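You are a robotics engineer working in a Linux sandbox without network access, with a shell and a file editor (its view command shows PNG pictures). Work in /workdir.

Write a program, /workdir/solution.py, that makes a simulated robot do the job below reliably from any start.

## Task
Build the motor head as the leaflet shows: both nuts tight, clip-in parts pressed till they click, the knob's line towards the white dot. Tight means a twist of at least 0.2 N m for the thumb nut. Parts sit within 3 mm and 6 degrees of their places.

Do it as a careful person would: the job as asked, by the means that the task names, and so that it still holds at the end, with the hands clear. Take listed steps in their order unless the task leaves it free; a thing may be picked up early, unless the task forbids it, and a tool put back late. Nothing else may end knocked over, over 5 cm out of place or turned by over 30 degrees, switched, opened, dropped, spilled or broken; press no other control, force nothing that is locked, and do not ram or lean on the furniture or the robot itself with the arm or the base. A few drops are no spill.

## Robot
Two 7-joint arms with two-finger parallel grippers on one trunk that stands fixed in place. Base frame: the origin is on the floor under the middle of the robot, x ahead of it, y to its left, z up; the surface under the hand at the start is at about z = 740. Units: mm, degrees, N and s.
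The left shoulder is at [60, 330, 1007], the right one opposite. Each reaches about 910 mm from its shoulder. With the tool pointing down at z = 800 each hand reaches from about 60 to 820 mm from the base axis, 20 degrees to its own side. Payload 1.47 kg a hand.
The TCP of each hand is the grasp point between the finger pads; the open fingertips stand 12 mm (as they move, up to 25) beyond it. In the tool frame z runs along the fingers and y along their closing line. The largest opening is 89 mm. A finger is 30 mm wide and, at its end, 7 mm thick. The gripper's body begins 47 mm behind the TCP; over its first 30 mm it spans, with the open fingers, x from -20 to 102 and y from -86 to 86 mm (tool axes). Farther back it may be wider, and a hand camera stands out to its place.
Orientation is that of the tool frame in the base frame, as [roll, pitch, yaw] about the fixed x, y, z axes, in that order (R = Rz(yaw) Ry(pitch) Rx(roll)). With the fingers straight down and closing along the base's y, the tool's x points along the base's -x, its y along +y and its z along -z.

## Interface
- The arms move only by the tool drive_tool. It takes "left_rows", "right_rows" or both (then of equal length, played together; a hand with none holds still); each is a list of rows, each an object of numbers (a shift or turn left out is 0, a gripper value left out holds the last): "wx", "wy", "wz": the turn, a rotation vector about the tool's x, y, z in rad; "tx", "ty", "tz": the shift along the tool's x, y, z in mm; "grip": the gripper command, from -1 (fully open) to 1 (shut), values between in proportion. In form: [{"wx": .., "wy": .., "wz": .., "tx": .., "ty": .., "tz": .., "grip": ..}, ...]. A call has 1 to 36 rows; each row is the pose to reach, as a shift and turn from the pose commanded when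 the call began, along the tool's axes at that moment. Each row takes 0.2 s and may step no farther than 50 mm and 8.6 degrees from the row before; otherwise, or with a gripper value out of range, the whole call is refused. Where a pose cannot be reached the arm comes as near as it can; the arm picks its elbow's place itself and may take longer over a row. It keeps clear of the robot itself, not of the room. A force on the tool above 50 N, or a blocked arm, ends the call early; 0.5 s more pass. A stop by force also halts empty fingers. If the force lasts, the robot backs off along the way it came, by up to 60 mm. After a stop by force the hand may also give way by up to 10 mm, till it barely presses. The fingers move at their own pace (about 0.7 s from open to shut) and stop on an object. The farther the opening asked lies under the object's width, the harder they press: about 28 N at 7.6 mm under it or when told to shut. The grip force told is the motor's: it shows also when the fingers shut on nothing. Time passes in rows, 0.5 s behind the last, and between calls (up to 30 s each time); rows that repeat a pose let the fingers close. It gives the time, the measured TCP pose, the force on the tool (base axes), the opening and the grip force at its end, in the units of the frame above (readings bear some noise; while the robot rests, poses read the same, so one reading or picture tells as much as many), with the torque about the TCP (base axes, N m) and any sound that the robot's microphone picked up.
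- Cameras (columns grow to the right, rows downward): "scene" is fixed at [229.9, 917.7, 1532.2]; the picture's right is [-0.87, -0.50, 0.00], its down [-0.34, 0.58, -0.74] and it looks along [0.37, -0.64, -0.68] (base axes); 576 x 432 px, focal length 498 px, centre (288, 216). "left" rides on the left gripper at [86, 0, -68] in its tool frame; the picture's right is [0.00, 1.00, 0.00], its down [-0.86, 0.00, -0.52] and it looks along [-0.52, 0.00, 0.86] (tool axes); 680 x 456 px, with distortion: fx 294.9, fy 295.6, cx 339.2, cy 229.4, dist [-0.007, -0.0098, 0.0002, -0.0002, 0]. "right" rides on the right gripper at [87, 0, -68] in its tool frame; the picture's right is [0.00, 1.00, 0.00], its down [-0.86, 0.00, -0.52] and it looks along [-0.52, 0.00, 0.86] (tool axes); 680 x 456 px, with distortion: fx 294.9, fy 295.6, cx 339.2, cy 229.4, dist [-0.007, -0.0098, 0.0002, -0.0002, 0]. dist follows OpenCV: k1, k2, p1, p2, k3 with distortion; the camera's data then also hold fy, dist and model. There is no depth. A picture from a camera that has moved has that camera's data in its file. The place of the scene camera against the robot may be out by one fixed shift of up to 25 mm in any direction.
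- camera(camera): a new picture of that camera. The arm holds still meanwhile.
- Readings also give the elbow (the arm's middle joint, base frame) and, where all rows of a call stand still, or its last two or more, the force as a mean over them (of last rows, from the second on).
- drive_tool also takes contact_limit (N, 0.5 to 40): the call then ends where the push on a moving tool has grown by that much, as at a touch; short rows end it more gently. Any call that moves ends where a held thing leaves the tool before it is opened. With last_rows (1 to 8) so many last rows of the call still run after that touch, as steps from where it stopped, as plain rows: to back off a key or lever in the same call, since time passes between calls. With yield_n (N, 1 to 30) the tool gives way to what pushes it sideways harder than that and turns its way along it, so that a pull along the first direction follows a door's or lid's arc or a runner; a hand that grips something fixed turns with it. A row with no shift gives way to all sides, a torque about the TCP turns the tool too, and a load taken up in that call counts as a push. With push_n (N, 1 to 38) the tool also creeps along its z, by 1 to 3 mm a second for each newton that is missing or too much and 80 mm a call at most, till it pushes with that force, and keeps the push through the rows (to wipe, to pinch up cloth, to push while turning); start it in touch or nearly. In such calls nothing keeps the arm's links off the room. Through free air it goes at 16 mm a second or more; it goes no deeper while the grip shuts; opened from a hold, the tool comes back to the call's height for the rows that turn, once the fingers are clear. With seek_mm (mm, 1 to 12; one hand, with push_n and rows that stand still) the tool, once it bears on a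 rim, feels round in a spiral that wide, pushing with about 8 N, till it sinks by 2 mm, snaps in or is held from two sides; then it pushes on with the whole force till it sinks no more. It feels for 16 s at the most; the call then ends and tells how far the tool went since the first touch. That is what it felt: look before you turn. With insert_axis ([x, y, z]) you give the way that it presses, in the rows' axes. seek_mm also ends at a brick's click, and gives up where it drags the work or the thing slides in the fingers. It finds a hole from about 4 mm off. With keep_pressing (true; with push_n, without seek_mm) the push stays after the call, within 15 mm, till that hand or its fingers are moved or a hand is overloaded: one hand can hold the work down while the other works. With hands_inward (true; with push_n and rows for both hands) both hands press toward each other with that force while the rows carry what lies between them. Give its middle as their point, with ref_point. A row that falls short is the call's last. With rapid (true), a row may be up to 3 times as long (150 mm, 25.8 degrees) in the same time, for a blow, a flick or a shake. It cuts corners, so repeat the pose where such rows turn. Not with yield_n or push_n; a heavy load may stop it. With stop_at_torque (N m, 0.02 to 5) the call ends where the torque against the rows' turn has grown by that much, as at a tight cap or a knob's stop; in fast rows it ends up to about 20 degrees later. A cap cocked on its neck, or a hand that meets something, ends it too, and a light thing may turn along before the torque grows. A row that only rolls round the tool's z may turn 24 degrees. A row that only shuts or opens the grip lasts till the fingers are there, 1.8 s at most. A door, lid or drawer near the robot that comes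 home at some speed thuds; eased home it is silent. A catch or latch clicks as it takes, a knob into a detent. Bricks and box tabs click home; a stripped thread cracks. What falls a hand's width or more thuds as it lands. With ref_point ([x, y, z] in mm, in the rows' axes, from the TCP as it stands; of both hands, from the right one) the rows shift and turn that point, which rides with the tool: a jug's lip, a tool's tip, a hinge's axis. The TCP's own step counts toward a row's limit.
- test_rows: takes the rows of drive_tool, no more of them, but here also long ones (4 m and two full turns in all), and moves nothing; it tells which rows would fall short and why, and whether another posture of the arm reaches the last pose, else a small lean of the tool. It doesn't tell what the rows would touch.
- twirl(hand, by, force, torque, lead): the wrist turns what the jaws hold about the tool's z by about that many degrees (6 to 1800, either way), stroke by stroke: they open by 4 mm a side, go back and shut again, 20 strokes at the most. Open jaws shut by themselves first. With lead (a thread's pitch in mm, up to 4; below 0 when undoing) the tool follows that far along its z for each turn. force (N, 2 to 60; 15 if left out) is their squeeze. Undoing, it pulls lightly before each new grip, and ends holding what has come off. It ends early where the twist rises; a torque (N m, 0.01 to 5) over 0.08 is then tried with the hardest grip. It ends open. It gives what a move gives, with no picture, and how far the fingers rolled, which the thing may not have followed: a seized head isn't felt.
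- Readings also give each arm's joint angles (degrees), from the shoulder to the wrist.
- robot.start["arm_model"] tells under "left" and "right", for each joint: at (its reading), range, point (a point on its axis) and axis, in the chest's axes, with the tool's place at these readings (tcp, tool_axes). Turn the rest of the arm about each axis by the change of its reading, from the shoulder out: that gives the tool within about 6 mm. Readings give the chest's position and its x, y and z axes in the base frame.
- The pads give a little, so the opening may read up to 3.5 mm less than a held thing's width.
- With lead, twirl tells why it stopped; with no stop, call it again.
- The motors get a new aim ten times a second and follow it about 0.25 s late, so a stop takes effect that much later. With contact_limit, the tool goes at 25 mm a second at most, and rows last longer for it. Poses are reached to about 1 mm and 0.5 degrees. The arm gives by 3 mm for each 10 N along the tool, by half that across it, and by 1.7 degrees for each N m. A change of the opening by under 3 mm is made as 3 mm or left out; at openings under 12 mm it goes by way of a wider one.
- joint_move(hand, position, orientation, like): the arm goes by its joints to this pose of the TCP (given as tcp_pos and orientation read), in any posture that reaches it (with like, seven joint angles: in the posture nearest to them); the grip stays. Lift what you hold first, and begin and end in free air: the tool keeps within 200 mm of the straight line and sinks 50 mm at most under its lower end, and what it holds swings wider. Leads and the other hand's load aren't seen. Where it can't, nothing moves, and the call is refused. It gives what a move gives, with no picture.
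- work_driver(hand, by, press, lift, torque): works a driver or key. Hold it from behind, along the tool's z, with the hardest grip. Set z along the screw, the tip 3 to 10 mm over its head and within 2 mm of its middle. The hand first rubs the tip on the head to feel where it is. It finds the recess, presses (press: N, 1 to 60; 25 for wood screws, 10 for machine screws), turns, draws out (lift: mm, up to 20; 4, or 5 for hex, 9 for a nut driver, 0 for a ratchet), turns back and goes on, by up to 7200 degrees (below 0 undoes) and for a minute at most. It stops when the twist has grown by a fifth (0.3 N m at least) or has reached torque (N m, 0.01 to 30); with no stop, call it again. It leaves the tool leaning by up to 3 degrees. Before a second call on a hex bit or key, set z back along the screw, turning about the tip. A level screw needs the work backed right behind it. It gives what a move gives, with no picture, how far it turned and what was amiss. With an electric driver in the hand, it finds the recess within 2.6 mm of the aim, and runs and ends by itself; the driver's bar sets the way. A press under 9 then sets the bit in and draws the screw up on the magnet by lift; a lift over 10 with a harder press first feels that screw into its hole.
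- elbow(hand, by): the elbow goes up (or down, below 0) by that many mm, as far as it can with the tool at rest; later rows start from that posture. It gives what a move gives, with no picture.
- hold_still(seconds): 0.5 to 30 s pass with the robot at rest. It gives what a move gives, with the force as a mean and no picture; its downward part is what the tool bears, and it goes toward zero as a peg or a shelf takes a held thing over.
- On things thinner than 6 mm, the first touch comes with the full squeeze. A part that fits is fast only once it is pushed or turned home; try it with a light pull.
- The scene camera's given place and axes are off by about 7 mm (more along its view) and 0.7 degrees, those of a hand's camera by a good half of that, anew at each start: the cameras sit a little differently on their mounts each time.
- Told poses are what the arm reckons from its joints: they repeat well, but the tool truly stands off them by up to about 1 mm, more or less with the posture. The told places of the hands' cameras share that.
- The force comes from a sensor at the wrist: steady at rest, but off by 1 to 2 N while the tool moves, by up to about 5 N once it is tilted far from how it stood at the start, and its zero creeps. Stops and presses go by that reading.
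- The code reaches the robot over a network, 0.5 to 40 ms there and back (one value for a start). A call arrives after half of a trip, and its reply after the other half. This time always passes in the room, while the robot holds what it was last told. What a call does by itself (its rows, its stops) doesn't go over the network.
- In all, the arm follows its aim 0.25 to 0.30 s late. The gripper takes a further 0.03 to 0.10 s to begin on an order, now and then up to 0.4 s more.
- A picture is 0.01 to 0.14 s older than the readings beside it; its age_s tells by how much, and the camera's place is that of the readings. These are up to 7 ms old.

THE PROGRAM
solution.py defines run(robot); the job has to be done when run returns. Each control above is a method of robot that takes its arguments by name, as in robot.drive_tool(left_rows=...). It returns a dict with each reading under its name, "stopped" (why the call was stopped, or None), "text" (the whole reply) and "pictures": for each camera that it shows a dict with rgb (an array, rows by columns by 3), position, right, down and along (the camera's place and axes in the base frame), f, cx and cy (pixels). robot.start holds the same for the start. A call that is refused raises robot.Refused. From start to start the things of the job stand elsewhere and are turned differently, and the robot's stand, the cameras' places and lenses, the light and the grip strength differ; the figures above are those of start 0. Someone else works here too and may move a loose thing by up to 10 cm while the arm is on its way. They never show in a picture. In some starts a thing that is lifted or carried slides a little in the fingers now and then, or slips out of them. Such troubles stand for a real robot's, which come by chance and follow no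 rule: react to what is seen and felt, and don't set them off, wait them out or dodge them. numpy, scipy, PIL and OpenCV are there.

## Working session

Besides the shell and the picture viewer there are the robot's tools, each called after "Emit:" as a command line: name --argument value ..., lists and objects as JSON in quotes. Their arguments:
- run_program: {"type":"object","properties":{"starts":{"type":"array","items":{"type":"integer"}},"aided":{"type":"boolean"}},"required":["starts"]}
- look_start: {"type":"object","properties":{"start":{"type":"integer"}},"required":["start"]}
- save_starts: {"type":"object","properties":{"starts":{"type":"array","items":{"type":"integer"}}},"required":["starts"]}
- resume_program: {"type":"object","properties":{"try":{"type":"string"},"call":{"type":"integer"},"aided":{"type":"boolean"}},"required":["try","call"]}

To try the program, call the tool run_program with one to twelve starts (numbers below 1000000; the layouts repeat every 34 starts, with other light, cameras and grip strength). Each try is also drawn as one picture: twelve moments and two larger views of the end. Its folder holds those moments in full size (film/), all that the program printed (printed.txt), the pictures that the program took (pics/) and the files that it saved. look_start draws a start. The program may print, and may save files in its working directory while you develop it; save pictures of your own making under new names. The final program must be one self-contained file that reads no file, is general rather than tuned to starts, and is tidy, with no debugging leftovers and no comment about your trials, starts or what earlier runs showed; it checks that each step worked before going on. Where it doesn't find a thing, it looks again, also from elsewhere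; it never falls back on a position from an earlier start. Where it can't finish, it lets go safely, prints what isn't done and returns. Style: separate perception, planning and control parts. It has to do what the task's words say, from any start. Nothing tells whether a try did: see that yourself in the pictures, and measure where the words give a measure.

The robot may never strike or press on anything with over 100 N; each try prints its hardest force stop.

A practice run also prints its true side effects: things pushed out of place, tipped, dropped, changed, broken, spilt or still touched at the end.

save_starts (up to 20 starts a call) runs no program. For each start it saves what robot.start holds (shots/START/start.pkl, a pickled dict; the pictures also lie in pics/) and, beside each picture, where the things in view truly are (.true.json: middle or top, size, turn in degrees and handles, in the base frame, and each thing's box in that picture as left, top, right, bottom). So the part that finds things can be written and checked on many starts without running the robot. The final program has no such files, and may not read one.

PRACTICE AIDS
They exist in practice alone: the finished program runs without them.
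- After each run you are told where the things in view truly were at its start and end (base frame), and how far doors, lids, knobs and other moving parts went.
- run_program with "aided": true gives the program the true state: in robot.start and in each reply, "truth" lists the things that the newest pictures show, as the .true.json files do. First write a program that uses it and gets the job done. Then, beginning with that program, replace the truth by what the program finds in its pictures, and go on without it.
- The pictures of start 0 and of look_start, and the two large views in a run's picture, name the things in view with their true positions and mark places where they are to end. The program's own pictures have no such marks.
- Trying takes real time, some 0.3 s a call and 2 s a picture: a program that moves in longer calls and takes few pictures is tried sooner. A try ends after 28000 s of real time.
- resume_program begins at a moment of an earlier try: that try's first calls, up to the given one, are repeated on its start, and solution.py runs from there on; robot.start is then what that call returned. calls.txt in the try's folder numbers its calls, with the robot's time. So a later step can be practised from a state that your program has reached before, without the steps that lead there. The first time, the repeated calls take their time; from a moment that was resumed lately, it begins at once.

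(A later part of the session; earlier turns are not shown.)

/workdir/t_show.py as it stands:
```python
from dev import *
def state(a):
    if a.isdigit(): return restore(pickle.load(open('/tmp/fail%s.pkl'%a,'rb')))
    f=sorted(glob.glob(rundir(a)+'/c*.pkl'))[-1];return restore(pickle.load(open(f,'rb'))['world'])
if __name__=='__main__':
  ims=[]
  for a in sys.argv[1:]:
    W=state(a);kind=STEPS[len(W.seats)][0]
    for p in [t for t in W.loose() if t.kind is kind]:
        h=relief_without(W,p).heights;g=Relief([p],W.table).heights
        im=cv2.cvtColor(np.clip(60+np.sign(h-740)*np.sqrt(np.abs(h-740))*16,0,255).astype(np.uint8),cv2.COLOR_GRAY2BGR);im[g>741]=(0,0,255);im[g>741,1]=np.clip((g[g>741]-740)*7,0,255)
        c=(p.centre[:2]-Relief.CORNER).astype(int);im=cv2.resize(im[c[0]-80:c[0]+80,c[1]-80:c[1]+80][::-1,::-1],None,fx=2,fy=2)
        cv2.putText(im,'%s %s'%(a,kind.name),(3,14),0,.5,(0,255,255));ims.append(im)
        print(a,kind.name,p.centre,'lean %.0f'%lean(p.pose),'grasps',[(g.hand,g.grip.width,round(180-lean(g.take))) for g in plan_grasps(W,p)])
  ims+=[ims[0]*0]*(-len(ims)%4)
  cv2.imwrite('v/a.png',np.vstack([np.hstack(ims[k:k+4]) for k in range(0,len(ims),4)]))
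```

```bash
cd /workdir && sed -n 278,500p src/40_planning.py
```

```text
            (joints, low), (_, high) = (best_postures(hand, shift(z=up) @ typical, relief) for up in (0, headroom))
            to_wrists = forward(hand, joints)[2] - typical[:, :3, 3]
            for (rows, tools, costs), strain, to_wrist in zip(stances, np.maximum(low, high), to_wrists):
                within = np.linalg.norm(tools[:, :3, 3] + to_wrist - SHOULDER[hand], axis=1) < WRIST_REACH
                better = within & (costs + strain + penalty < self.costs[h, rows])
                self.costs[h, rows[better]] = (costs + strain + penalty)[better]
                self.tools[h, rows[better]] = tools[better]

    def _stance(self, family, frame, relief):
        """The tool's poses for some grasps and their costs. A part may be let go a gap above a seat that it has entered."""
        rotation = frame[:3, :3] @ family.rotation
        tilt = 180 - lean(rotation)
        if not handy(rotation):
            return None
        positions = moved(frame, family.positions)
        screwed = self.kind is NUT and self.entry > 0
        allowed = 0.0 if screwed else max(self.entry - 4, 0)
        lift = hand_lift(relief, rotation, positions, family.grip.openings, TIGHT) + 1.2
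        free = lift <= allowed
        if screwed:
            free &= (tilt < 1) & (np.linalg.norm(family.positions[:, :2], axis=1) < 0.1)
        if not free.any():
            return None
        gaps, cramped = np.maximum(lift, 0), np.zeros(len(lift))
        cramped[free] = hand_lift(relief, rotation, positions[free], family.grip.openings, ROOMY) + 2.5 - gaps[free]
        shallow = np.maximum(min(self.entry, 9) - self.entry + gaps, 0)
        costs = ((tilt / 30) ** 2 + 15 * abs(rotation[2, 1]) + np.clip(cramped, 0, 4) + 2 * shallow
                 + np.minimum(gaps, 1) + 0.1 * gaps)
        tools = np.tile(pose(rotation), (len(positions), 1, 1))
        tools[:, :3, 3] = positions
        return tools, np.where(free, costs, np.inf)


@dataclass(eq=False)
class Transfer:
    """One move of a part by one hand."""
    part: Thing
    hand: str
    grip: Grip
    take: np.ndarray          # the tool's pose at the part
    place: np.ndarray = None  # the part's pose at its goal
    base: Thing = None        # what it is set into there


def link_costs(start, goal):
    return start.costs + goal.costs + np.concatenate([family.costs for family in grasps_of(start.kind)])


def link(part, start, goal):
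    """The move from one site to another with the best grasp."""
    families, costs = grasps_of(part.kind), link_costs(start, goal)
    index = np.unravel_index(costs.argmin(), costs.shape)
    family = families[np.searchsorted(np.cumsum([len(f.costs) for f in families]), index[1], "right")]
    place = goal.tools[index] @ inverse(start.tools[index]) @ start.pose
    return Transfer(part, HANDS[index[0]], family.grip, start.tools[index], place, goal.base)


def plan_grasps(world, part, base=None):
    """Each hand's best grasp on a part where it is, the better one first; then rough ones."""
    relief = relief_without(world, part)
    site = Site(part.kind, part.pose, relief, base)
    while np.isfinite(site.costs).any():
        grasp = link(part, site, site)
        site.costs[HANDS.index(grasp.hand)] = np.inf
        yield grasp
    yield from plan_pinches(part, relief) if base is None else ()


def plan_pinches(part, relief):
    """Each hand's best grasp on whatever sticks out farthest to the sides, which may be askew to the part."""
    surface, options = moved(part.pose, np.r_[part.kind.shape.points, part.kind.shape.hull]), []
    for angle, tilt in itertools.product(range(0, 360, 3), (0, 20, -20, 40, -40)):
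        rotation = (turn(Z, angle) @ turn(X, 180) @ turn(Y, tilt))[:3, :3]
        local = surface @ rotation
        ends = np.array([local[np.abs(local[:, 1] - end(local[:, 1])) < 1.5].mean(0) for end in (np.min, np.max)])
        grip, middle = Grip(Y, round(np.ptp(local[:, 1]))), ends.mean(0)
        skew = np.linalg.norm(ends[1, ::2] - ends[0, ::2]) / grip.width
        if grip.width > 70 or skew > 0.35:
            continue
        asides, depths = ground_grid((-12, 3), (12, 6), 1.5, 0).reshape(-1, 3).T[:2]
        insets = PAD_HALF_WIDTH - np.ptp(ends[:, 0]) / 2 - np.abs(asides)
        positions = np.c_[middle[0] + asides, middle[1] + 0 * asides,
                          ends[:, 2].max() + depths - fingertip(grip.width)] @ rotation.T
        tight, *roomy = (hand_lift(relief, rotation, positions, grip.openings, m) > -1.2 for m in (TIGHT, 3, 4))
        costs = np.where(tight | (insets < 2.5), np.inf, 15 * skew - np.minimum(insets, 7) - depths + 2 * sum(roomy))
        options.append((costs.min() + (tilt / 30) ** 2, pose(rotation, positions[costs.argmin()]), grip))
    if not options:
        return []
    costs, tools, grips = zip(*options)
    totals = np.array([costs + best_postures(hand, np.array(tools), relief)[1] for hand in HANDS])
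    best = sorted(zip(totals.min(1), HANDS, totals.argmin(1)))
    return [Transfer(part, hand, grips[k], tools[k]) for total, hand, k in best if np.isfinite(total)]


def misfit(part, seat):
    """How far a part is off a seat: sideways, upwards and in angle."""
    offsets = [inverse(seat) @ part.pose @ symmetry for symmetry in part.kind.symmetries(1)]
    angles = [angle_between(offset, UPRIGHT) if part.kind.order else lean(offset) for offset in offsets]
    x, y, z = offsets[np.argmin(angles)][:3, 3]
    return np.hypot(x, y), z, min(angles)


def lodged(world, kind, seat):
    """A part that has entered a seat already, if there is one."""
    for part in world.loose():
        aside, height, angle = misfit(part, seat)
        if part.kind is kind and aside < 2.5 and abs(height) < kind.entry - 1 and angle < 6:
            return part
    return None


# ---- Moving a part to its seat, with stops on the way where one grasp won't do ----

STOP_COST = 9.0


def free_spots(world, part, relief, count, carrier=None, keep_off=()):
    """Roomy places for a part, some way from each other and off some (point, radius).

    They lie well within reach of the hand that builds, and of the one that carries the part, or else of both by turns."""
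    kind, builder = part.kind, nearest_hand((world.of(DECK) or [part])[0].centre)
    bare = (relief.heights[::5, ::5] <= TABLE_TOP).astype(np.uint8)
    grid = ground_grid(Relief.CORNER, Relief.CORNER + Relief.SIZE - 5, 5, TABLE_TOP)
    room = np.min([5 * cv2.distanceTransform(bare, cv2.DIST_L2, 5), world.table.inset(grid) - 20,
                   *(np.linalg.norm((grid - point)[..., :2], axis=2) - radius for point, radius in keep_off)], 0)
    ranges = {hand: np.linalg.norm((grid - SHOULDER[hand])[..., :2], axis=2) for hand in HANDS}
    merit = (np.interp(room - kind.shape.radius, (-88, 12, 60), (-300, 12, 60)) - 0.3 * np.maximum(ranges[builder] - 560, 0)
             - 0.3 * np.maximum(380 - np.minimum(*ranges.values()), 0) - 0.03 * np.linalg.norm(grid - part.centre, axis=2))
    farther = ranges[carrier] if carrier else np.maximum(*ranges.values())
    narrowest = (kind.shape.high - kind.shape.low)[:2].min() / 2
    merit[(room < narrowest + 12) | (farther > 790) & bool(carrier)], spots = -np.inf, []
    for k in range(count):
        shared = merit - 0.3 * np.maximum(farther - 600, 0) * bool(carrier or k % 2)
        if np.isfinite(shared.max()):
            spots.append(grid[np.unravel_index(shared.argmax(), merit.shape)])
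            merit[np.linalg.norm(grid - spots[-1], axis=2) < 70] = -np.inf
    return spots


def stands_clear(kind, place, relief, table):
    """Whether a part in a pose keeps some way off all other things and off the table's edges."""
    outline = moved(place, kind.shape.edges[:, :3]) * (1, 1, 0) + TABLE_TOP * Z
    return relief.lift(outline, 12) <= 0 and table.inset(outline).min() > 30


def stops(kind, spot, relief, table):
    """Sites at a spot on the table where a part can be put down to be taken anew."""
    for rest in kind.rests + tuple(r for r in kind.rare_rests if abs(r[2, 2]) < 0.5):
        standing = rest is UPRIGHT
        span = 360 / (kind.order or 360) if standing else 360
        for angle in np.arange(0, span, 30):
            place = shift(*spot[:2]) @ turn(Z, angle) @ kind.resting(rest)
            if stands_clear(kind, place, relief, table):
                yield Site(kind, place, relief, penalty=0 if standing else 2)


def plan_transfer(world, part, base, seat, left_out=()):
    """The first move of the cheapest chain of moves that brings a part to its seat; None if there is none."""
    kind, relief = part.kind, relief_without(world, part, *left_out)
    start, goal = Site(kind, part.pose, relief), Site(kind, base.pose @ seat, relief, base)
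    if not (np.isfinite(start.costs).any() and np.isfinite(goal.costs).any()):
        return None
    total, best = link_costs(start, goal).min(), goal
    if total < 2.2 * STOP_COST:
        return link(part, start, goal)
    sites = [Site(kind, rack.pose @ nest, relief, rack, STOP_COST) for rack, nest in world.berths(kind, NESTS)
             if lodged(world, kind, rack.pose @ nest) is None]
    for spot in free_spots(world, part, relief, 6):
        sites += stops(kind, spot, relief, world.table)
        onward = [link_costs(site, goal).min() for site in sites]
        hopeful = [(sites[k], onward[k]) for k in np.argsort(onward)[:8]]
        for site, direct in zip(sites, onward):
            first = link_costs(start, site).min() + STOP_COST
            if first < total:
                rest = min([direct] + [link_costs(site, other).min() + STOP_COST + last for other, last in hopeful])
                if first + rest < total:
                    best, total = site, first + rest
        if total < 4 * STOP_COST:
            break
    trace("plan", kind.name, total)
    return link(part, start, best) if np.isfinite(total) else None


def plan_set_down(world, transfer, grasp, keep_off=()):
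    """A roomy place off the deck for a part in a grasp: in a usual way if that can be, else as it was taken; or None.

    Where the fingertips reach the table first, the part is let go a little above it."""
    part, kind, relief = transfer.part, transfer.part.kind, relief_without(world, transfer.part)
    spots = free_spots(world, part, relief, 12, transfer.hand, [*keep_off, *((d.centre, 190) for d in world.of(DECK))])
    usual = [kind.resting(rest) @ symmetry for rest in kind.rests for symmetry in kind.symmetries(24)]
    as_taken = [kind.resting(pose((transfer.take @ inverse(grasp))[:3, :3]))]
    for (ways, fall), spot in itertools.product(((usual, 0), (usual, 6), (as_taken, 0), (as_taken, 12)), spots):
        places = [shift(*spot[:2], fall) @ turn(Z, angle) @ way
                  for way in ways if handy(way @ grasp) for angle in range(0, 360, 30)]
        tools = [place @ grasp for place in places if stands_clear(kind, place, relief, world.table)]
        tool = easiest(transfer.hand, tools, transfer.grip.openings, relief) if tools else None
        if tool is not None:
            return shift(z=-fall) @ tool @ inverse(grasp)
    return None


def plan_aside(world, part, keep_off=()):
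    """A move that puts a part down at a roomy place; None if there is none."""
    for transfer in plan_grasps(world, part):
        place = plan_set_down(world, transfer, inverse(part.pose) @ transfer.take, keep_off)
        if place is not None:
            return replace(transfer, place=place, base=None)
    return None


def blockers(world, part, base, seat):
    """The moves that put aside the loose things without which a part could be brought to its seat."""
    ends = np.array([part.centre, (base.pose @ seat)[:3, 3]])
    others = [thing for thing in world.loose() if thing is not part]
    moves = {}
    for thing in sorted(others, key=lambda thing: clearance(ends, [thing], 300).min() - thing.centre[2])[:7]:
        move = plan_aside(world, thing, [(part.centre, 150)])
        moves.update({thing: move} if move else {})
        if move and plan_transfer(world, part, base, seat, moves):
            for earlier in list(moves)[:-1]:
                fewer = {other: move for other, move in moves.items() if other is not earlier}
                moves = fewer if plan_transfer(world, part, base, seat, fewer) else moves
            return list(moves.values())
```

```bash
cd /workdir && cat src/60_job.py
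```

```text
# ======================================================================================
# The job
# ======================================================================================

# Where each camera stands for the first look round, where on the table it looks, and the bearing of the picture's top.
SURVEY = {
    "left": (((430, 120, 1060), (600, 180), -140), ((620, 0, 1120), (620, 60), -100), ((610, 180, 1130), (620, 180), 0),
             ((760, 430, 1110), (720, 430), 0), ((600, 680, 1110), (620, 620), 40), ((640, 400, 1120), (620, 330), 90),
             ((440, 500, 1100), (540, 500), 120)),
    "right": (((430, -200, 1060), (600, -150), 130), ((640, -20, 1120), (620, -60), 90), ((600, -100, 1130), (600, -60), 0),
              ((760, -230, 1110), (760, -230), 0), ((620, -400, 1110), (640, -330), -70),
              ((440, -330, 1100), (540, -300), -110)),
}

ATTEMPTS = 12      # at each step
MOVES = 8          # of parts in one attempt
FEELS = 22         # for a part's place
SEATED = 1.8       # how far above its seat a part may be felt
NUT_TORQUE = 0.35  # N m
NEARBY = 110       # how far about a place a look at it shows things well


class Job:
    """Works through the leaflet."""

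    def __init__(self, robot):
        self.world, readings = World(), dict(robot.start)
        self.arms = {hand: Arm(robot, hand, readings, self.world) for hand in HANDS}
        self.arm, self.transfer = self.arms["left"], None
        self.doubts, self.bad_spots, self.dragged, self.stirred = collections.Counter(), [], np.zeros(3), True

    def use(self, hand):
        """Gives an arm the table to itself, and parks the other; with no hand, both."""
        for other in self.arms.values():
            if other.hand != hand and distance(other.tool, parking_pose(other.hand)) > 20:
                other.rise()
                other.travel(parking_pose(other.hand))
        self.arm = self.arms.get(hand, self.arm)
        return self.arm

    @property
    def clicked(self):
        """Whether a click has been heard in this step."""
        return any(arm.clicks for arm in self.arms.values())

    def doubt(self, reason, place=None, times=2):
        """Raises a setback on a sign that may be false, but only the first few times in a step."""
        self.doubts[reason] += 1
        if self.doubts[reason] <= times:
            raise Setback(reason, place)

    # ---- Looking ----

    def look_round(self):
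        views = []
        for hand, stations in SURVEY.items():
            arm = self.use(hand)
            arm.grip(OPEN)
            arm.rise()
            for eye, target, bearing in stations:
                arm.travel(looking_pose(eye, (*target, TABLE_TOP), bearing))
                views.append(arm.look())
        return views

    def survey(self):
        self.world.survey(self.look_round())

    def inspect(self, place, wanted=()):
        """Looks at a place from three sides, and brings what is known of it up to date."""
        world, point = self.world, np.array([*place[:2], TABLE_TOP])
        arm, views = self.use(nearest_hand(point)), []
        arm.grip(OPEN)
        for side in 50 * sum(self.doubts.values()) + np.arange(0, 360, 120):
            tool = viewpoint(arm.hand, point, side, arm.relief(), arm.joints)
            if tool is not None:
                arm.travel(tool)
                views.append(arm.look())
        world.review(views)
        for part in world.loose():
            if apart(part.centre, point) < 25 and part.kind.shape.radius < 100 and len(world.showing(part, views)) > 1:
                world.reconsider(part, views)
        for kind in {*wanted, *(thing.kind for thing in world.lost if apart(thing.centre, point) < NEARBY)}:
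            if views and kind.grips and kind in world.missing():
                world.refind(kind, views, point)

    def seek(self, kind):
        """The loose parts of a kind, or the deck. If none is known, it is looked for all over and on top of things."""
        def known():
            return [thing for thing in self.world.of(kind) if thing not in self.world.seats]
        if not known():
            self.world.review(self.look_round())
        for thing in [thing for large in (DECK, COVER, MOTOR, RACK) for thing in self.world.of(large)]:
            if not known():
                self.inspect(thing.centre, [kind])
        if not known():
            raise Setback(f"the {kind.name} wasn't found")
        return known()

    def watch(self, thing, view):
        """Brings a thing's pose up to date by a picture; gives how far it was off."""
        known = thing.centre
        if not self.world.track(thing, [view]):
            raise Setback(f"the {thing.kind.name} isn't where it was", known)
        return apart(thing.centre, known)

    def check_hold(self, view):
        """Makes sure by a picture that the part lies in the fingers as it did."""
        arm, part = self.arm, self.arm.part
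        found = self.world.seen_in_hand(part, view)
        change = outline_change(view, part, found.thing)
        trace("hold", self, found, change)
        if found.support > 0.55 and part.kind in (COVER, MOTOR, GASKET) and change < 3:
            part.pose, arm.part_in_hand = found.thing.pose, inverse(arm.tool) @ found.thing.pose
        elif found.support > 0.5 and change > 1.9 or abs(arm.width - arm.held_width) > 3:
            self.doubt(f"the {part.kind.name} has slid in the fingers", times=3)
        if part.kind is KNOB:
            face_pointer(part, [view])
            arm.part_in_hand = inverse(arm.tool) @ part.pose

    # ---- Handling ----

    def reach(self, transfer):
        """Brings the open fingers round a part; gives the tool's pose there, or None if the part lies otherwise."""
        arm, part = self.use(transfer.hand), transfer.part
        grasp = inverse(part.pose) @ transfer.take

        def as_planned():
            return distance(part.pose @ grasp, transfer.take) < 6 and angle_between(part.pose @ grasp, transfer.take) < 8
        arm.grip(OPEN)
        way, view = arm.hover(transfer.take), arm.look()
        for thing in self.world.gone(view):
            self.doubt(f"the {thing.kind.name} has been moved", thing.centre)
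        self.watch(part, view)
        if not as_planned():
            return None
        tool, narrowing = part.pose @ grasp, np.linspace(transfer.grip.openings[1], OPEN, 6)
        height = max(40, hand_lift(relief_without(self.world), tool[:3, :3], tool[:3, 3], narrowing, ROOMY) + 10)
        arm.descend(way, shift(z=height) @ tool)
        if self.watch(part, arm.look()) > 3.5:
            self.doubt(f"the {part.kind.name} isn't lying as it seemed to", part.centre, 1)
        if not as_planned():
            arm.rise()
            return None
        tool = part.pose @ grasp
        arm.grip(transfer.grip.openings[1])
        arm.settle(shift(z=height) @ tool)
        if arm.feel(shift(z=4) @ tool, 5, step=5) or arm.feel(tool, 5) and distance(arm.tool, tool) > 2:
            raise Setback(f"the hand met something on its way to the {part.kind.name}", part.centre)
        return tool

    def put_down(self, place):
        """Sets the held part down on the table."""
        arm, part = self.arm, self.arm.part
        tool = place @ inverse(arm.part_in_hand)
        self.bad_spots.append((moved(place, part.kind.shape.centre), 50))
        early = 24 + 10 * self.doubts["any"]
        arm.descend(arm.hover(tool), shift(z=early) @ tool)
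        arm.feel(shift(z=5) @ tool, 3, step=3) or arm.feel(shift(z=-12) @ tool, 3)
        if arm.tool[2, 3] > tool[2, 3] + 4:
            arm.feel(tool, 7)
        off = abs(arm.tool[2, 3] - tool[2, 3])
        trace("set down", arm.tool[2, 3] - tool[2, 3])
        self.bad_spots.pop()
        arm.part, part.pose = None, place
        arm.leave(self.transfer.grip)
        if off > 4 or self.transfer.grip.patch is None or not part.kind.is_resting(place):
            self.inspect(part.centre)

    def line_up(self, base, seat):
        """Brings the held part over its seat by what the camera shows; gives the tool's pose for the part's seat."""
        arm, kind = self.arm, self.arm.part.kind

        def seated():
            return base.pose @ seat @ inverse(arm.part_in_hand)

        def check():
            view = arm.look()
            if kind is not COVER and self.watch(base, view) > 8:
                self.doubt(f"the {base.kind.name} has been moved", base.centre)
            self.check_hold(view)
        way = arm.hover(seated())
        check()
        arm.descend(way, shift(z=kind.entry + 25) @ seated())
        check()
        return seated()

    def insert(self, base, seat):
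        """Feels for the way into the held part's seat, and lowers it as far as the hand has room."""
        arm, kind = self.arm, self.arm.part.kind
        tool = self.line_up(base, seat)
        gap = release_gap(arm.relief(), tool, self.transfer.grip, kind)
        if gap is None:
            raise Setback(f"the {kind.name} lies badly in the fingers")
        bottom, inside, misses = gap or -3, max(kind.entry - kind.lead_in, gap + 0.5), []

        def height():
            return arm.tool[2, 3] - tool[2, 3]
        arm.settle(shift(z=kind.entry + 20) @ tool)
        if arm.feel(shift(z=kind.entry + 6) @ tool, 3.5, step=3):
            raise Setback(f"the {kind.name} met something above its place")
        for _ in range(FEELS):
            aim = shift(*next_offset(kind, misses)) @ tool
            if misses:
                arm.move(shift(z=3) @ arm.aim, shift(z=misses[-1][1] + 3) @ aim, step=3)
            arm.feel(shift(z=bottom) @ aim, kind.touch, step=0.3 * kind.touch)
            offset = arm.tool[:3, 3] - tool[:3, 3]
            trace("peck", kind.name, aim, tool, offset, gap)
            shove = 36 if kind.tight else 10 if kind.push >= 30 and len(misses) > 3 else 0
            if shove and offset[2] >= inside and promising(kind, offset[2], misses):
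                arm.press(shove, lambda: height() < inside - 1.5)
                if height() >= inside and not kind.tight:
                    arm.wriggle()
                trace("shoved", height())
            if height() < inside:
                break
            misses.append(((offset + aim[:3, 3] - tool[:3, 3]) * (0.5, 0.5, 0), offset[2]))
        else:
            raise Setback(f"the {kind.name} didn't go into its place")
        if height() > gap + 1:
            arm.feel(shift(z=bottom - 3 - height()) @ arm.aim, 3 * kind.touch)
        trace("lowered", kind.name, height())
        if kind.tight and offset[2] < 2 and not self.clicked:
            arm.turn_over()
            raise Setback(f"the {kind.name} is upside down")

    def carry_out(self, transfer):
        """Moves a part as planned; tells whether it did, or has only seen that the plan has to be made anew."""
        part, base = transfer.part, transfer.base
        seat = base and inverse(base.pose) @ transfer.place
        trace("transfer", transfer)
        if base and part.kind is COVER:
            self.preview(transfer)
        tool = self.reach(transfer)
        if tool is None:
            return False
        arm, self.transfer = self.arm, transfer
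        arm.take(part, transfer.grip, tool, part.kind.squeeze if base else max(part.kind.squeeze, 3))
        arm.rise(20)
        if base is None:
            self.put_down(transfer.place)
            return True
        self.insert(base, seat)
        if part.kind is NUT:
            arm.tighten(NUT_TORQUE)
        arm.part, part.pose = None, base.pose @ seat
        arm.leave(transfer.grip)
        return True

    def preview(self, transfer):
        """Looks at a base with the empty hand, as the hand will stand there with a part that hides it."""
        arm, tool = self.use(transfer.hand), transfer.place @ inverse(transfer.part.pose) @ transfer.take
        arm.grip(OPEN)
        arm.hover(tool)
        if self.watch(transfer.base, arm.look()) > 8:
            self.doubt(f"the {transfer.base.kind.name} has been moved", transfer.base.centre)

    def slide(self, move):
        """Slides the deck or a part over what it lies on."""
        arm, thing = self.use(move.hand), move.thing
        grasp = inverse(thing.pose) @ move.take
        trace("slide", thing.kind.name, move.way)
        arm.grip(OPEN)
        way = arm.hover(move.take)
        if self.watch(thing, arm.look()) > 5:
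            raise Setback(f"the {thing.kind.name} has been moved", thing.centre)
        arm.grip(move.opening)
        arm.descend(way, pose(move.take[:3, :3], moved(thing.pose, grasp[:3, 3])))
        arm.grip(0)
        start = arm.tool[:3, 3]
        arm.feel(shift(*move.way + 2 * unit(move.way)) @ arm.aim, move.force, step=3)
        arm.follow([arm.tool], 3)
        gone = (arm.tool[:3, 3] - start) * (1, 1, 0)
        self.dragged = self.dragged + gone * (thing.kind is DECK)
        self.world.place(thing, shift(*gone) @ thing.pose)
        arm.grip(move.opening)
        arm.rise(25)
        self.inspect(thing.centre)

    def press_home(self, part, seat):
        """Feels with the fingertips how high a part stands, and presses it till it is down and a clip has clicked."""
        kind, relief = part.kind, relief_without(self.world, part)
        point = moved(seat, (*kind.push_point, kind.shape.high[2]))
        tools = {hand: pressing_pose(hand, point, kind.push_opening, relief, self.arms[hand].joints) for hand in HANDS}
        hands = [hand for hand in HANDS if tools[hand] is not None]
        if not hands:
            raise Setback(f"the {kind.name} can't be reached to press it", point)
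        arm = self.use(max(hands, key=lambda hand: lean(tools[hand]) + 5 * (hand == self.arm.hand)))
        tool = tools[arm.hand]
        arm.grip(kind.push_opening)
        near = shift(z=kind.entry + 4) @ tool
        arm.descend(arm.hover(tool), near)
        arm.settle(near)

        def height():
            return arm.tool[2, 3] - tool[2, 3]
        for last in (False, False, True):
            touched = arm.feel(shift(z=-6) @ tool, 3)
            felt = height()
            trace("felt", kind.name, felt, self.clicked)
            down = touched and -3 < felt < SEATED + 1.2 * self.clicked
            entered = touched and felt < kind.entry - (0 if kind.tight else 1.5)
            if down and (self.clicked or not kind.clips) or last or not entered:
                break
            arm.press(kind.push, lambda: self.clicked if kind.clips else height() < 0.5)
            arm.move(shift(z=3) @ arm.aim, step=3)
        if down and kind.tight:
            arm.press(38)
        arm.rise(20)
        if not down:
            part.pose = shift(z=max(felt, 0)) @ seat if touched else part.pose
            raise Setback(f"the {kind.name} isn't seated", point)
        if kind.tight and not self.clicked:
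            part.pose = seat @ kind.reversal()
            raise Setback(f"the {kind.name} is upside down", point)
        if kind.clips and not self.clicked:
            self.doubt(f"the {kind.name} hasn't clicked", point, 2)

    def check_seat(self, part, base, seat):
        """Makes sure by a picture that a part which isn't pressed lies in its place."""
        arm = self.arm
        arm.grip(OPEN)
        view = arm.look()
        if part.kind is not COVER:
            self.watch(base, view)
        self.watch(part, view)
        aside, _, angle = misfit(part, base.pose @ seat)
        trace("lies", part.kind.name, aside, angle)
        if aside > 2.4 or angle > 5:
            self.doubt(f"the {part.kind.name} lies off its place", part.centre, 3)

    # ---- The steps ----

    def make_room(self):
        """Brings the deck within reach, and takes parts away from where they would be boxed in."""
        deck = self.seek(DECK)[0]
        for _ in range(MOVES):
            move = next_chore(self.world, deck, self.dragged)
            if move is None:
                break
            self.slide(move) if isinstance(move, Slide) else self.carry_out(move)

    def bring(self, kind, base, seat):
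        """Brings a part of a kind into a seat, unless one is there already that needs only pressing; gives the part."""
        part = lodged(self.world, kind, base.pose @ seat)
        self.doubts["lodged"] += part is not None
        if part and (self.doubts["lodged"] % 3 or self.clicked):
            grasp = next(plan_grasps(self.world, part, base), None) if kind is NUT else None
            if grasp and self.reach(grasp) is not None:
                self.arm.tighten(NUT_TORQUE)
                self.arm.rise(25)
            return part
        for _ in range(MOVES):
            if kind is COVER:
                self.inspect(self.seek(kind)[0].centre)
            parts = [part] if part in self.world.things else self.seek(kind)
            move = next_move(self.world, parts, base, seat)
            if move is None:
                self.make_room()
                raise Setback(f"no way was found to move the {kind.name}", parts[0].centre)
            if isinstance(move, Slide):
                self.slide(move)
            elif self.carry_out(move) and move.base is base:
                return move.part
        raise Setback(f"the {kind.name} didn't come to lie as planned")

    def fit(self, kind, base_kind, seat):
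        """One attempt at a step of the leaflet."""
        base = (self.world.of(base_kind) or self.seek(base_kind))[0]
        part = self.bring(kind, base, seat)
        if kind.push:
            self.press_home(part, base.pose @ seat)
        if kind in (GASKET, MOUNT, COVER, KNOB):
            self.check_seat(part, base, seat)
        self.world.seats[part] = seat
        trace("after", part, self, base.pose @ seat)

    def empty_hand(self):
        """Takes the hand up, and puts what it holds down on the table."""
        arm = self.arm
        arm.aim = arm.tool
        arm.rise(15)
        if arm.part:
            place = plan_set_down(self.world, self.transfer, inverse(arm.part_in_hand), self.bad_spots)
            self.put_down(self.transfer.take @ arm.part_in_hand if place is None else place)

    def recover(self, place):
        """Empties the hand, and finds out anew where things are: about a place, and where any have been lost."""
        self.empty_hand()
        visited = []
        while self.world.table and place is not None and len(visited) < 4:
            self.inspect(place)
            visited.append(place)
            place = next((thing.centre for thing in self.world.lost
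                          if all(apart(thing.centre, other) > NEARBY for other in visited)), None)

    def persist(self, action, *arguments):
        """Tries an action till it works, with a fresh look after each setback; tells whether it did work."""
        self.doubts.clear()
        self.world.failures.clear()
        for arm in self.arms.values():
            arm.clicks = 0
        place = None
        for _ in range(ATTEMPTS):
            try:
                if place is not None:
                    self.recover(place)
                    place = None
                action(*arguments)
                return True
            except Setback as setback:
                print(f"Setback: {setback}.")
                trace("SETBACK", setback, self)
                self.doubts["any"] += 1
                self.stirred = True
                self.world.failures.append((self.arm.hand, self.arm.errand))
                if place is None:
                    place = self.arm.tool[:3, 3] if setback.place is None else setback.place
        return False

    def withdraw(self):
        if self.arm.part:
            self.empty_hand()
        self.use(None)

    def build(self):
        """Works through the steps; gives those that aren't done."""
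        steps = list(STEPS[len(self.world.seats):])
        while steps and (self.world.table or self.persist(self.survey)):
            trace("step", len(STEPS) - len(steps), self)
            if self.stirred:
                self.persist(self.make_room)
                self.stirred = False
            if not self.persist(self.fit, *steps[0]):
                break
            steps.pop(0)
        self.persist(self.withdraw)
        return steps


def run(robot):
    left = Job(robot).build()
    print("Not done: " + ", ".join(kind.name for kind, _, _ in left) + "." if left else "The motor head is built.")
```

```bash
cd /workdir && cat src/50_control.py
```

```text
# ======================================================================================
# Control
# ======================================================================================

class Setback(Exception):
    """A step didn't go as planned, and has to be tried anew after a fresh look about a place (else under the hand)."""

    def __init__(self, reason, place=None):
        super().__init__(reason)
        self.place = place


class Refusal(Setback):
    """The robot refused a move."""


GIVE = np.array([0.35, 0.35, 0.5])  # mm by which the arm yields to each N, sideways and upwards


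class Arm:
    """One arm with its gripper and its camera, and the part that it holds."""

    def __init__(self, robot, hand, readings, world):
        self.robot, self.hand, self.readings, self.world = robot, hand, readings, world
        self.part, self.part_in_hand, self.held_width, self.asked_width = None, None, 0.0, self.width
        self.aim, self.errand, self.clicks = self.tool, self.tool, 0

    def reading(self, name):
        return np.array(self.readings[f"{self.hand}_{name}"], float)

    @property
    def tool(self):
        axes = Rotation.from_euler("xyz", self.reading("orientation"), degrees=True).as_matrix()
        return pose(axes, self.reading("tcp_pos"))

    @property
    def joints(self):
        return self.reading("joint angles")

    @property
    def force(self):
        return self.reading("ft_force")

    @property
    def width(self):
        return float(self.reading("grip_width"))

    @property
    def opening(self):
        return int(np.clip(round(self.width), 0, 89))

    @property
    def load(self):
        """Points on the outside of the held part, in the tool frame."""
        return moved(self.part_in_hand, self.part.kind.shape.hull) if self.part else np.zeros((0, 3))

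    def call(self, control, **arguments):
        try:
            reply = getattr(self.robot, control)(**arguments)
        except self.robot.Refused as refusal:
            trace("REFUSED", control, refusal)
            raise Refusal(f"{control} was refused: {refusal}") from None
        self.readings.update(reply)
        self.clicks += bool(re.search(r"heard:.*(snap|click)", reply["text"]))
        if self.part:
            self.part.pose = self.tool @ self.part_in_hand
        trace("call", self, control, arguments, reply)
        if self.part:
            self.heed_slip("left the tool" in reply["text"])
        return reply

    def heed_slip(self, told):
        """Raises a setback if the held part has gone or shifted. After a very light grip the opening doesn't tell which."""
        part, light = self.part, self.held_width < self.asked_width + 2
        if self.width < min(self.asked_width + 1, self.held_width - 2) or told and light:
            self.part, self.aim = None, self.tool
            self.world.lose(part)
            self.grip(min(self.held_width + FINGER_GAP, OPEN))
            raise Setback(f"the {part.kind.name} slipped out of the fingers")
        if told:
            raise Setback(f"the {part.kind.name} has shifted in the fingers")

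    def drive(self, rows, **options):
        return self.call("drive_tool", **{f"{self.hand}_rows": rows}, **options)

    def arrive(self, aim):
        """Notes the commanded pose, about which the measured one scatters, unless the tool stands well off it."""
        tool = self.tool
        self.aim = pose(aim[:3, :3] if angle_between(aim, tool) < 0.45 else tool[:3, :3],
                        aim[:3, 3] if distance(aim, tool) < 1.1 else tool[:3, 3])

    def follow(self, waypoints, step, **options):
        """Sends the commanded pose straight through poses, by that many mm a row; gives why it was stopped, if it was."""
        path = [self.aim]
        for goal in waypoints:
            start = path[-1]
            count = int(np.ceil(max(distance(start, goal) / step, angle_between(start, goal) / 6, 1)))
            path += [between(start, goal, (k + 1) / count) for k in range(count)]
        path.append(path[-1])
        for first in range(0, len(path) - 1, 36):
            leg = path[first:first + 37]
            changes = [inverse(leg[0]) @ goal for goal in leg[1:]]
            rows = [dict(zip(("tx", "ty", "tz", "wx", "wy", "wz"), map(float, [*c[:3, 3], *rotation_vector(c)])))
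                    for c in changes]
            stopped, self.aim = self.drive(rows, **options)["stopped"], leg[-1]
            if stopped:
                way = unit(leg[-1][:3, 3] - leg[0][:3, 3])
                self.aim = shift(*way * dot(way, self.tool[:3, 3] - self.aim[:3, 3])) @ self.aim
                return stopped
        return None

    def move(self, *waypoints, step=35.0):
        """Goes straight through poses in free air."""
        stopped = self.follow(waypoints, step)
        self.arrive(self.aim)
        if stopped:
            raise Setback(f"the {self.hand} arm was stopped: {stopped}")

    def feel(self, goal, limit, step=1.2):
        """Goes towards a pose till it is there or meets a force; tells whether it met one."""
        touched = bool(self.follow([goal], step, contact_limit=limit))
        if not touched:
            self.arrive(goal)
            if distance(self.tool, goal) > 4 + 0.6 * limit:
                raise Setback(f"the {self.hand} arm fell short")
        return touched

    def descend(self, way, goal):
        """Goes down a way to a pose in free air, heeding any touch."""
        if self.follow([rung for rung in way if rung[2, 3] > goal[2, 3] + 20] + [goal], 5, contact_limit=6):
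            raise Setback(f"the {self.hand} hand met something on its way down")
        self.arrive(goal)

    def press(self, most, done=lambda: False):
        """From a touch, bears straight down with a rising force till something is done, and eases off again.

        Under load the arm also swerves sideways, by as much as the force is; the aim is set off against that."""
        rest, touch = self.force, self.tool[:3, 3]
        for wanted in [force for force in (6, 12, 19, 26, 33, 40) if force < most] + [most]:
            force, here = self.force - rest, self.tool[:3, 3]
            swerve = (here - self.aim[:3, 3] - GIVE * force) * wanted / force[2] if force[2] > 3 else 0
            goal = (here if self.part else touch) - swerve
            goal[2] = self.aim[2, 3] + GIVE[2] * (force[2] - wanted)
            if self.follow([pose(self.aim[:3, :3], goal)], 1.2) or done():
                break
        self.follow([pose(self.aim[:3, :3], self.tool[:3, 3])], 3)

    def wriggle(self):
        """Turns the held part a little to and fro while bearing down lightly, and eases off again."""
        twists = np.array([(0, 0, -3.5, 0, 0, np.radians(angle)) for angle in (0, 1.5, 3, 3, 0, -1.5, -3, -3, 0)])
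        self.follow(twisted(self.aim, twists, self.part.centre), 1.2)
        self.follow([pose(self.aim[:3, :3], self.tool[:3, 3])], 3)

    def settle(self, goal, step=20.0):
        """Goes to a pose, and makes up for what it is still off."""
        for _ in range(3):
            if distance(self.aim, goal) < 0.2 and angle_between(self.aim, goal) < 0.1:
                return
            self.move(goal, step=step)
        if distance(self.tool, goal) > 2.5 or angle_between(self.tool, goal) > 1.5:
            raise Setback(f"the {self.hand} arm fell short")

    def grip(self, opening):
        if opening != self.asked_width:
            self.asked_width = opening
            self.drive([{"grip": float(np.clip(1 - 2 * opening / OPEN, -1, 1))}] * 2)

    def relief(self):
        return relief_without(self.world, self.part)

    def rise(self, slowly=0):
        """Goes straight up to the height of travel, slowly for the first so many mm."""
        if slowly:
            self.move(shift(z=slowly) @ self.aim, step=6)
        rungs, _ = ladder(self.hand, self.tool, self.opening, self.load, self.relief(), self.joints)
        if distance(rungs[0], rungs[-1]) > 5:
            self.move(*rungs[1:], step=25)

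    def travel(self, tool, joints=None):
        """Goes from one pose at the height of travel to another."""
        relief = self.relief()
        joints = posture_for(self.hand, tool, relief) if joints is None else joints
        stages = None if joints is None else route(self.hand, self.joints, joints, self.opening, self.load, relief)
        if stages is None:
            raise Setback(f"the {self.hand} arm has no safe way there")
        for stage, goal in zip(stages, [*forward(self.hand, stages)[0][:-1], tool]):
            self.swing(goal, stage)

    def swing(self, tool, joints, splits=3):
        """One move by the joints. It is made in halves where the wrist is about straight, or where it is refused."""
        change, bends = np.abs(joints - self.joints), (joints[5], self.joints[5])
        if change.max() < 8 or not splits:
            self.move(tool)
            return
        if splits == 1 or change[4:].max() < 36 or min(bends) > 20 or max(bends) < -20:
            angles = roll_pitch_yaw(tool)
            try:
                stopped = self.call("joint_move", hand=self.hand, position=tool[:3, 3].tolist(),
                                    orientation=angles, like=joints.tolist())["stopped"]
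            except Refusal:
                pass
            else:
                self.arrive(tool)
                if stopped:
                    raise Setback(f"the {self.hand} arm was stopped: {stopped}")
                return
        middle = (self.joints + joints) / 2
        self.swing(forward(self.hand, middle)[0], middle, splits - 1)
        self.swing(tool, joints, splits - 1)

    def hover(self, tool):
        """Goes high above a pose; gives the way down to it."""
        self.errand = tool
        rungs, joints = ladder(self.hand, tool, self.opening, self.load, self.relief())
        if joints is None:
            raise Setback(f"the {self.hand} arm can't come down there")
        self.travel(rungs[-1], joints)
        return rungs[-2::-1]

    def look(self):
        picture = self.call("camera", camera=self.hand)["pictures"][self.hand]
        return View(picture, self.world.cameras[self.hand], Thing(hand_kind(self.opening), self.tool))

    def take(self, part, grip, tool, squeeze):
        """Shuts the fingers on a part, from about a pose that is right for it; they centre the part between them."""
        self.grip(max(grip.width - squeeze, 0))
        if not grip.width - 7 < self.width < grip.width + 2.5:
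            self.let_go(grip)
            raise Setback(f"the fingers didn't close on the {part.kind.name}")
        off = (inverse(self.tool) @ tool)[:3, 3] * (1, 0, 1)
        self.part, self.part_in_hand, self.held_width = part, shift(*off) @ inverse(tool) @ part.pose, self.width

    def let_go(self, grip):
        self.part = None
        self.grip(grip.openings[1])

    def leave(self, grip):
        """Lets go of the part, and takes the hand up."""
        self.let_go(grip)
        if grip.way_out and lean(self.tool) < 165:
            self.move(self.aim @ shift(z=-grip.way_out), step=6)
        self.rise(25)

    def turn_over(self):
        """Notes that the held part's ends are the other way round."""
        self.part_in_hand = self.part_in_hand @ self.part.kind.reversal()
        self.part.pose = self.tool @ self.part_in_hand

    def tighten(self, torque):
        """Screws down the nut that is between the fingers."""
        self.part, self.asked_width = None, OPEN / 2
        for _ in range(5):
            reply = self.call("twirl", hand=self.hand, by=1440, force=20, torque=torque, lead=1.0)
            self.aim = self.tool
            if "torque asked" in reply["text"]:
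                return
        raise Setback("the nut didn't come tight")
```

```bash
cd /workdir && cat t_stuck.py && (time timeout 500 ./py t_stuck.py 031_start43) 2>&1 | tail -20
```

```text
from t_show import *
for a in sys.argv[1:]:
    W=state(a);kind,bk,seat=STEPS[len(W.seats)];b=W.of(bk)[0];s='';t=time.time()
    for k in range(8):
        m=next_move(W,[t for t in W.loose() if t.kind is kind],b,seat)
        if m is None: s+=' FAIL';break
        if isinstance(m,Slide): s+=' NUDGE %s %s tilt%d'%(m.hand[0],m.way[:2].round(),180-lean(m.take));m.thing.pose=shift(*m.way*.93)@m.thing.pose;continue
        put=m.place@inverse(m.part.pose)@m.take
        s+=' %s%s(%d>%d w%d%s)'%(m.part.kind.name if m.part.kind is not kind else '',m.hand[0],180-lean(m.take)+.5,180-lean(put)+.5,m.grip.width,' PINCH' if m.grip.patch is None else '');m.part.pose=m.place
        if m.base is b: break
    else: s+=' LOOP'
    print(a,kind.name,s,'%.0fs'%(time.time()-t),flush=True)
031_start43 knob  l(20>20 w18 PINCH) l(0>0 w29) l(60>30 w29) 24s

real	0m24.908s
user	0m24.387s
sys	0m0.484s
```

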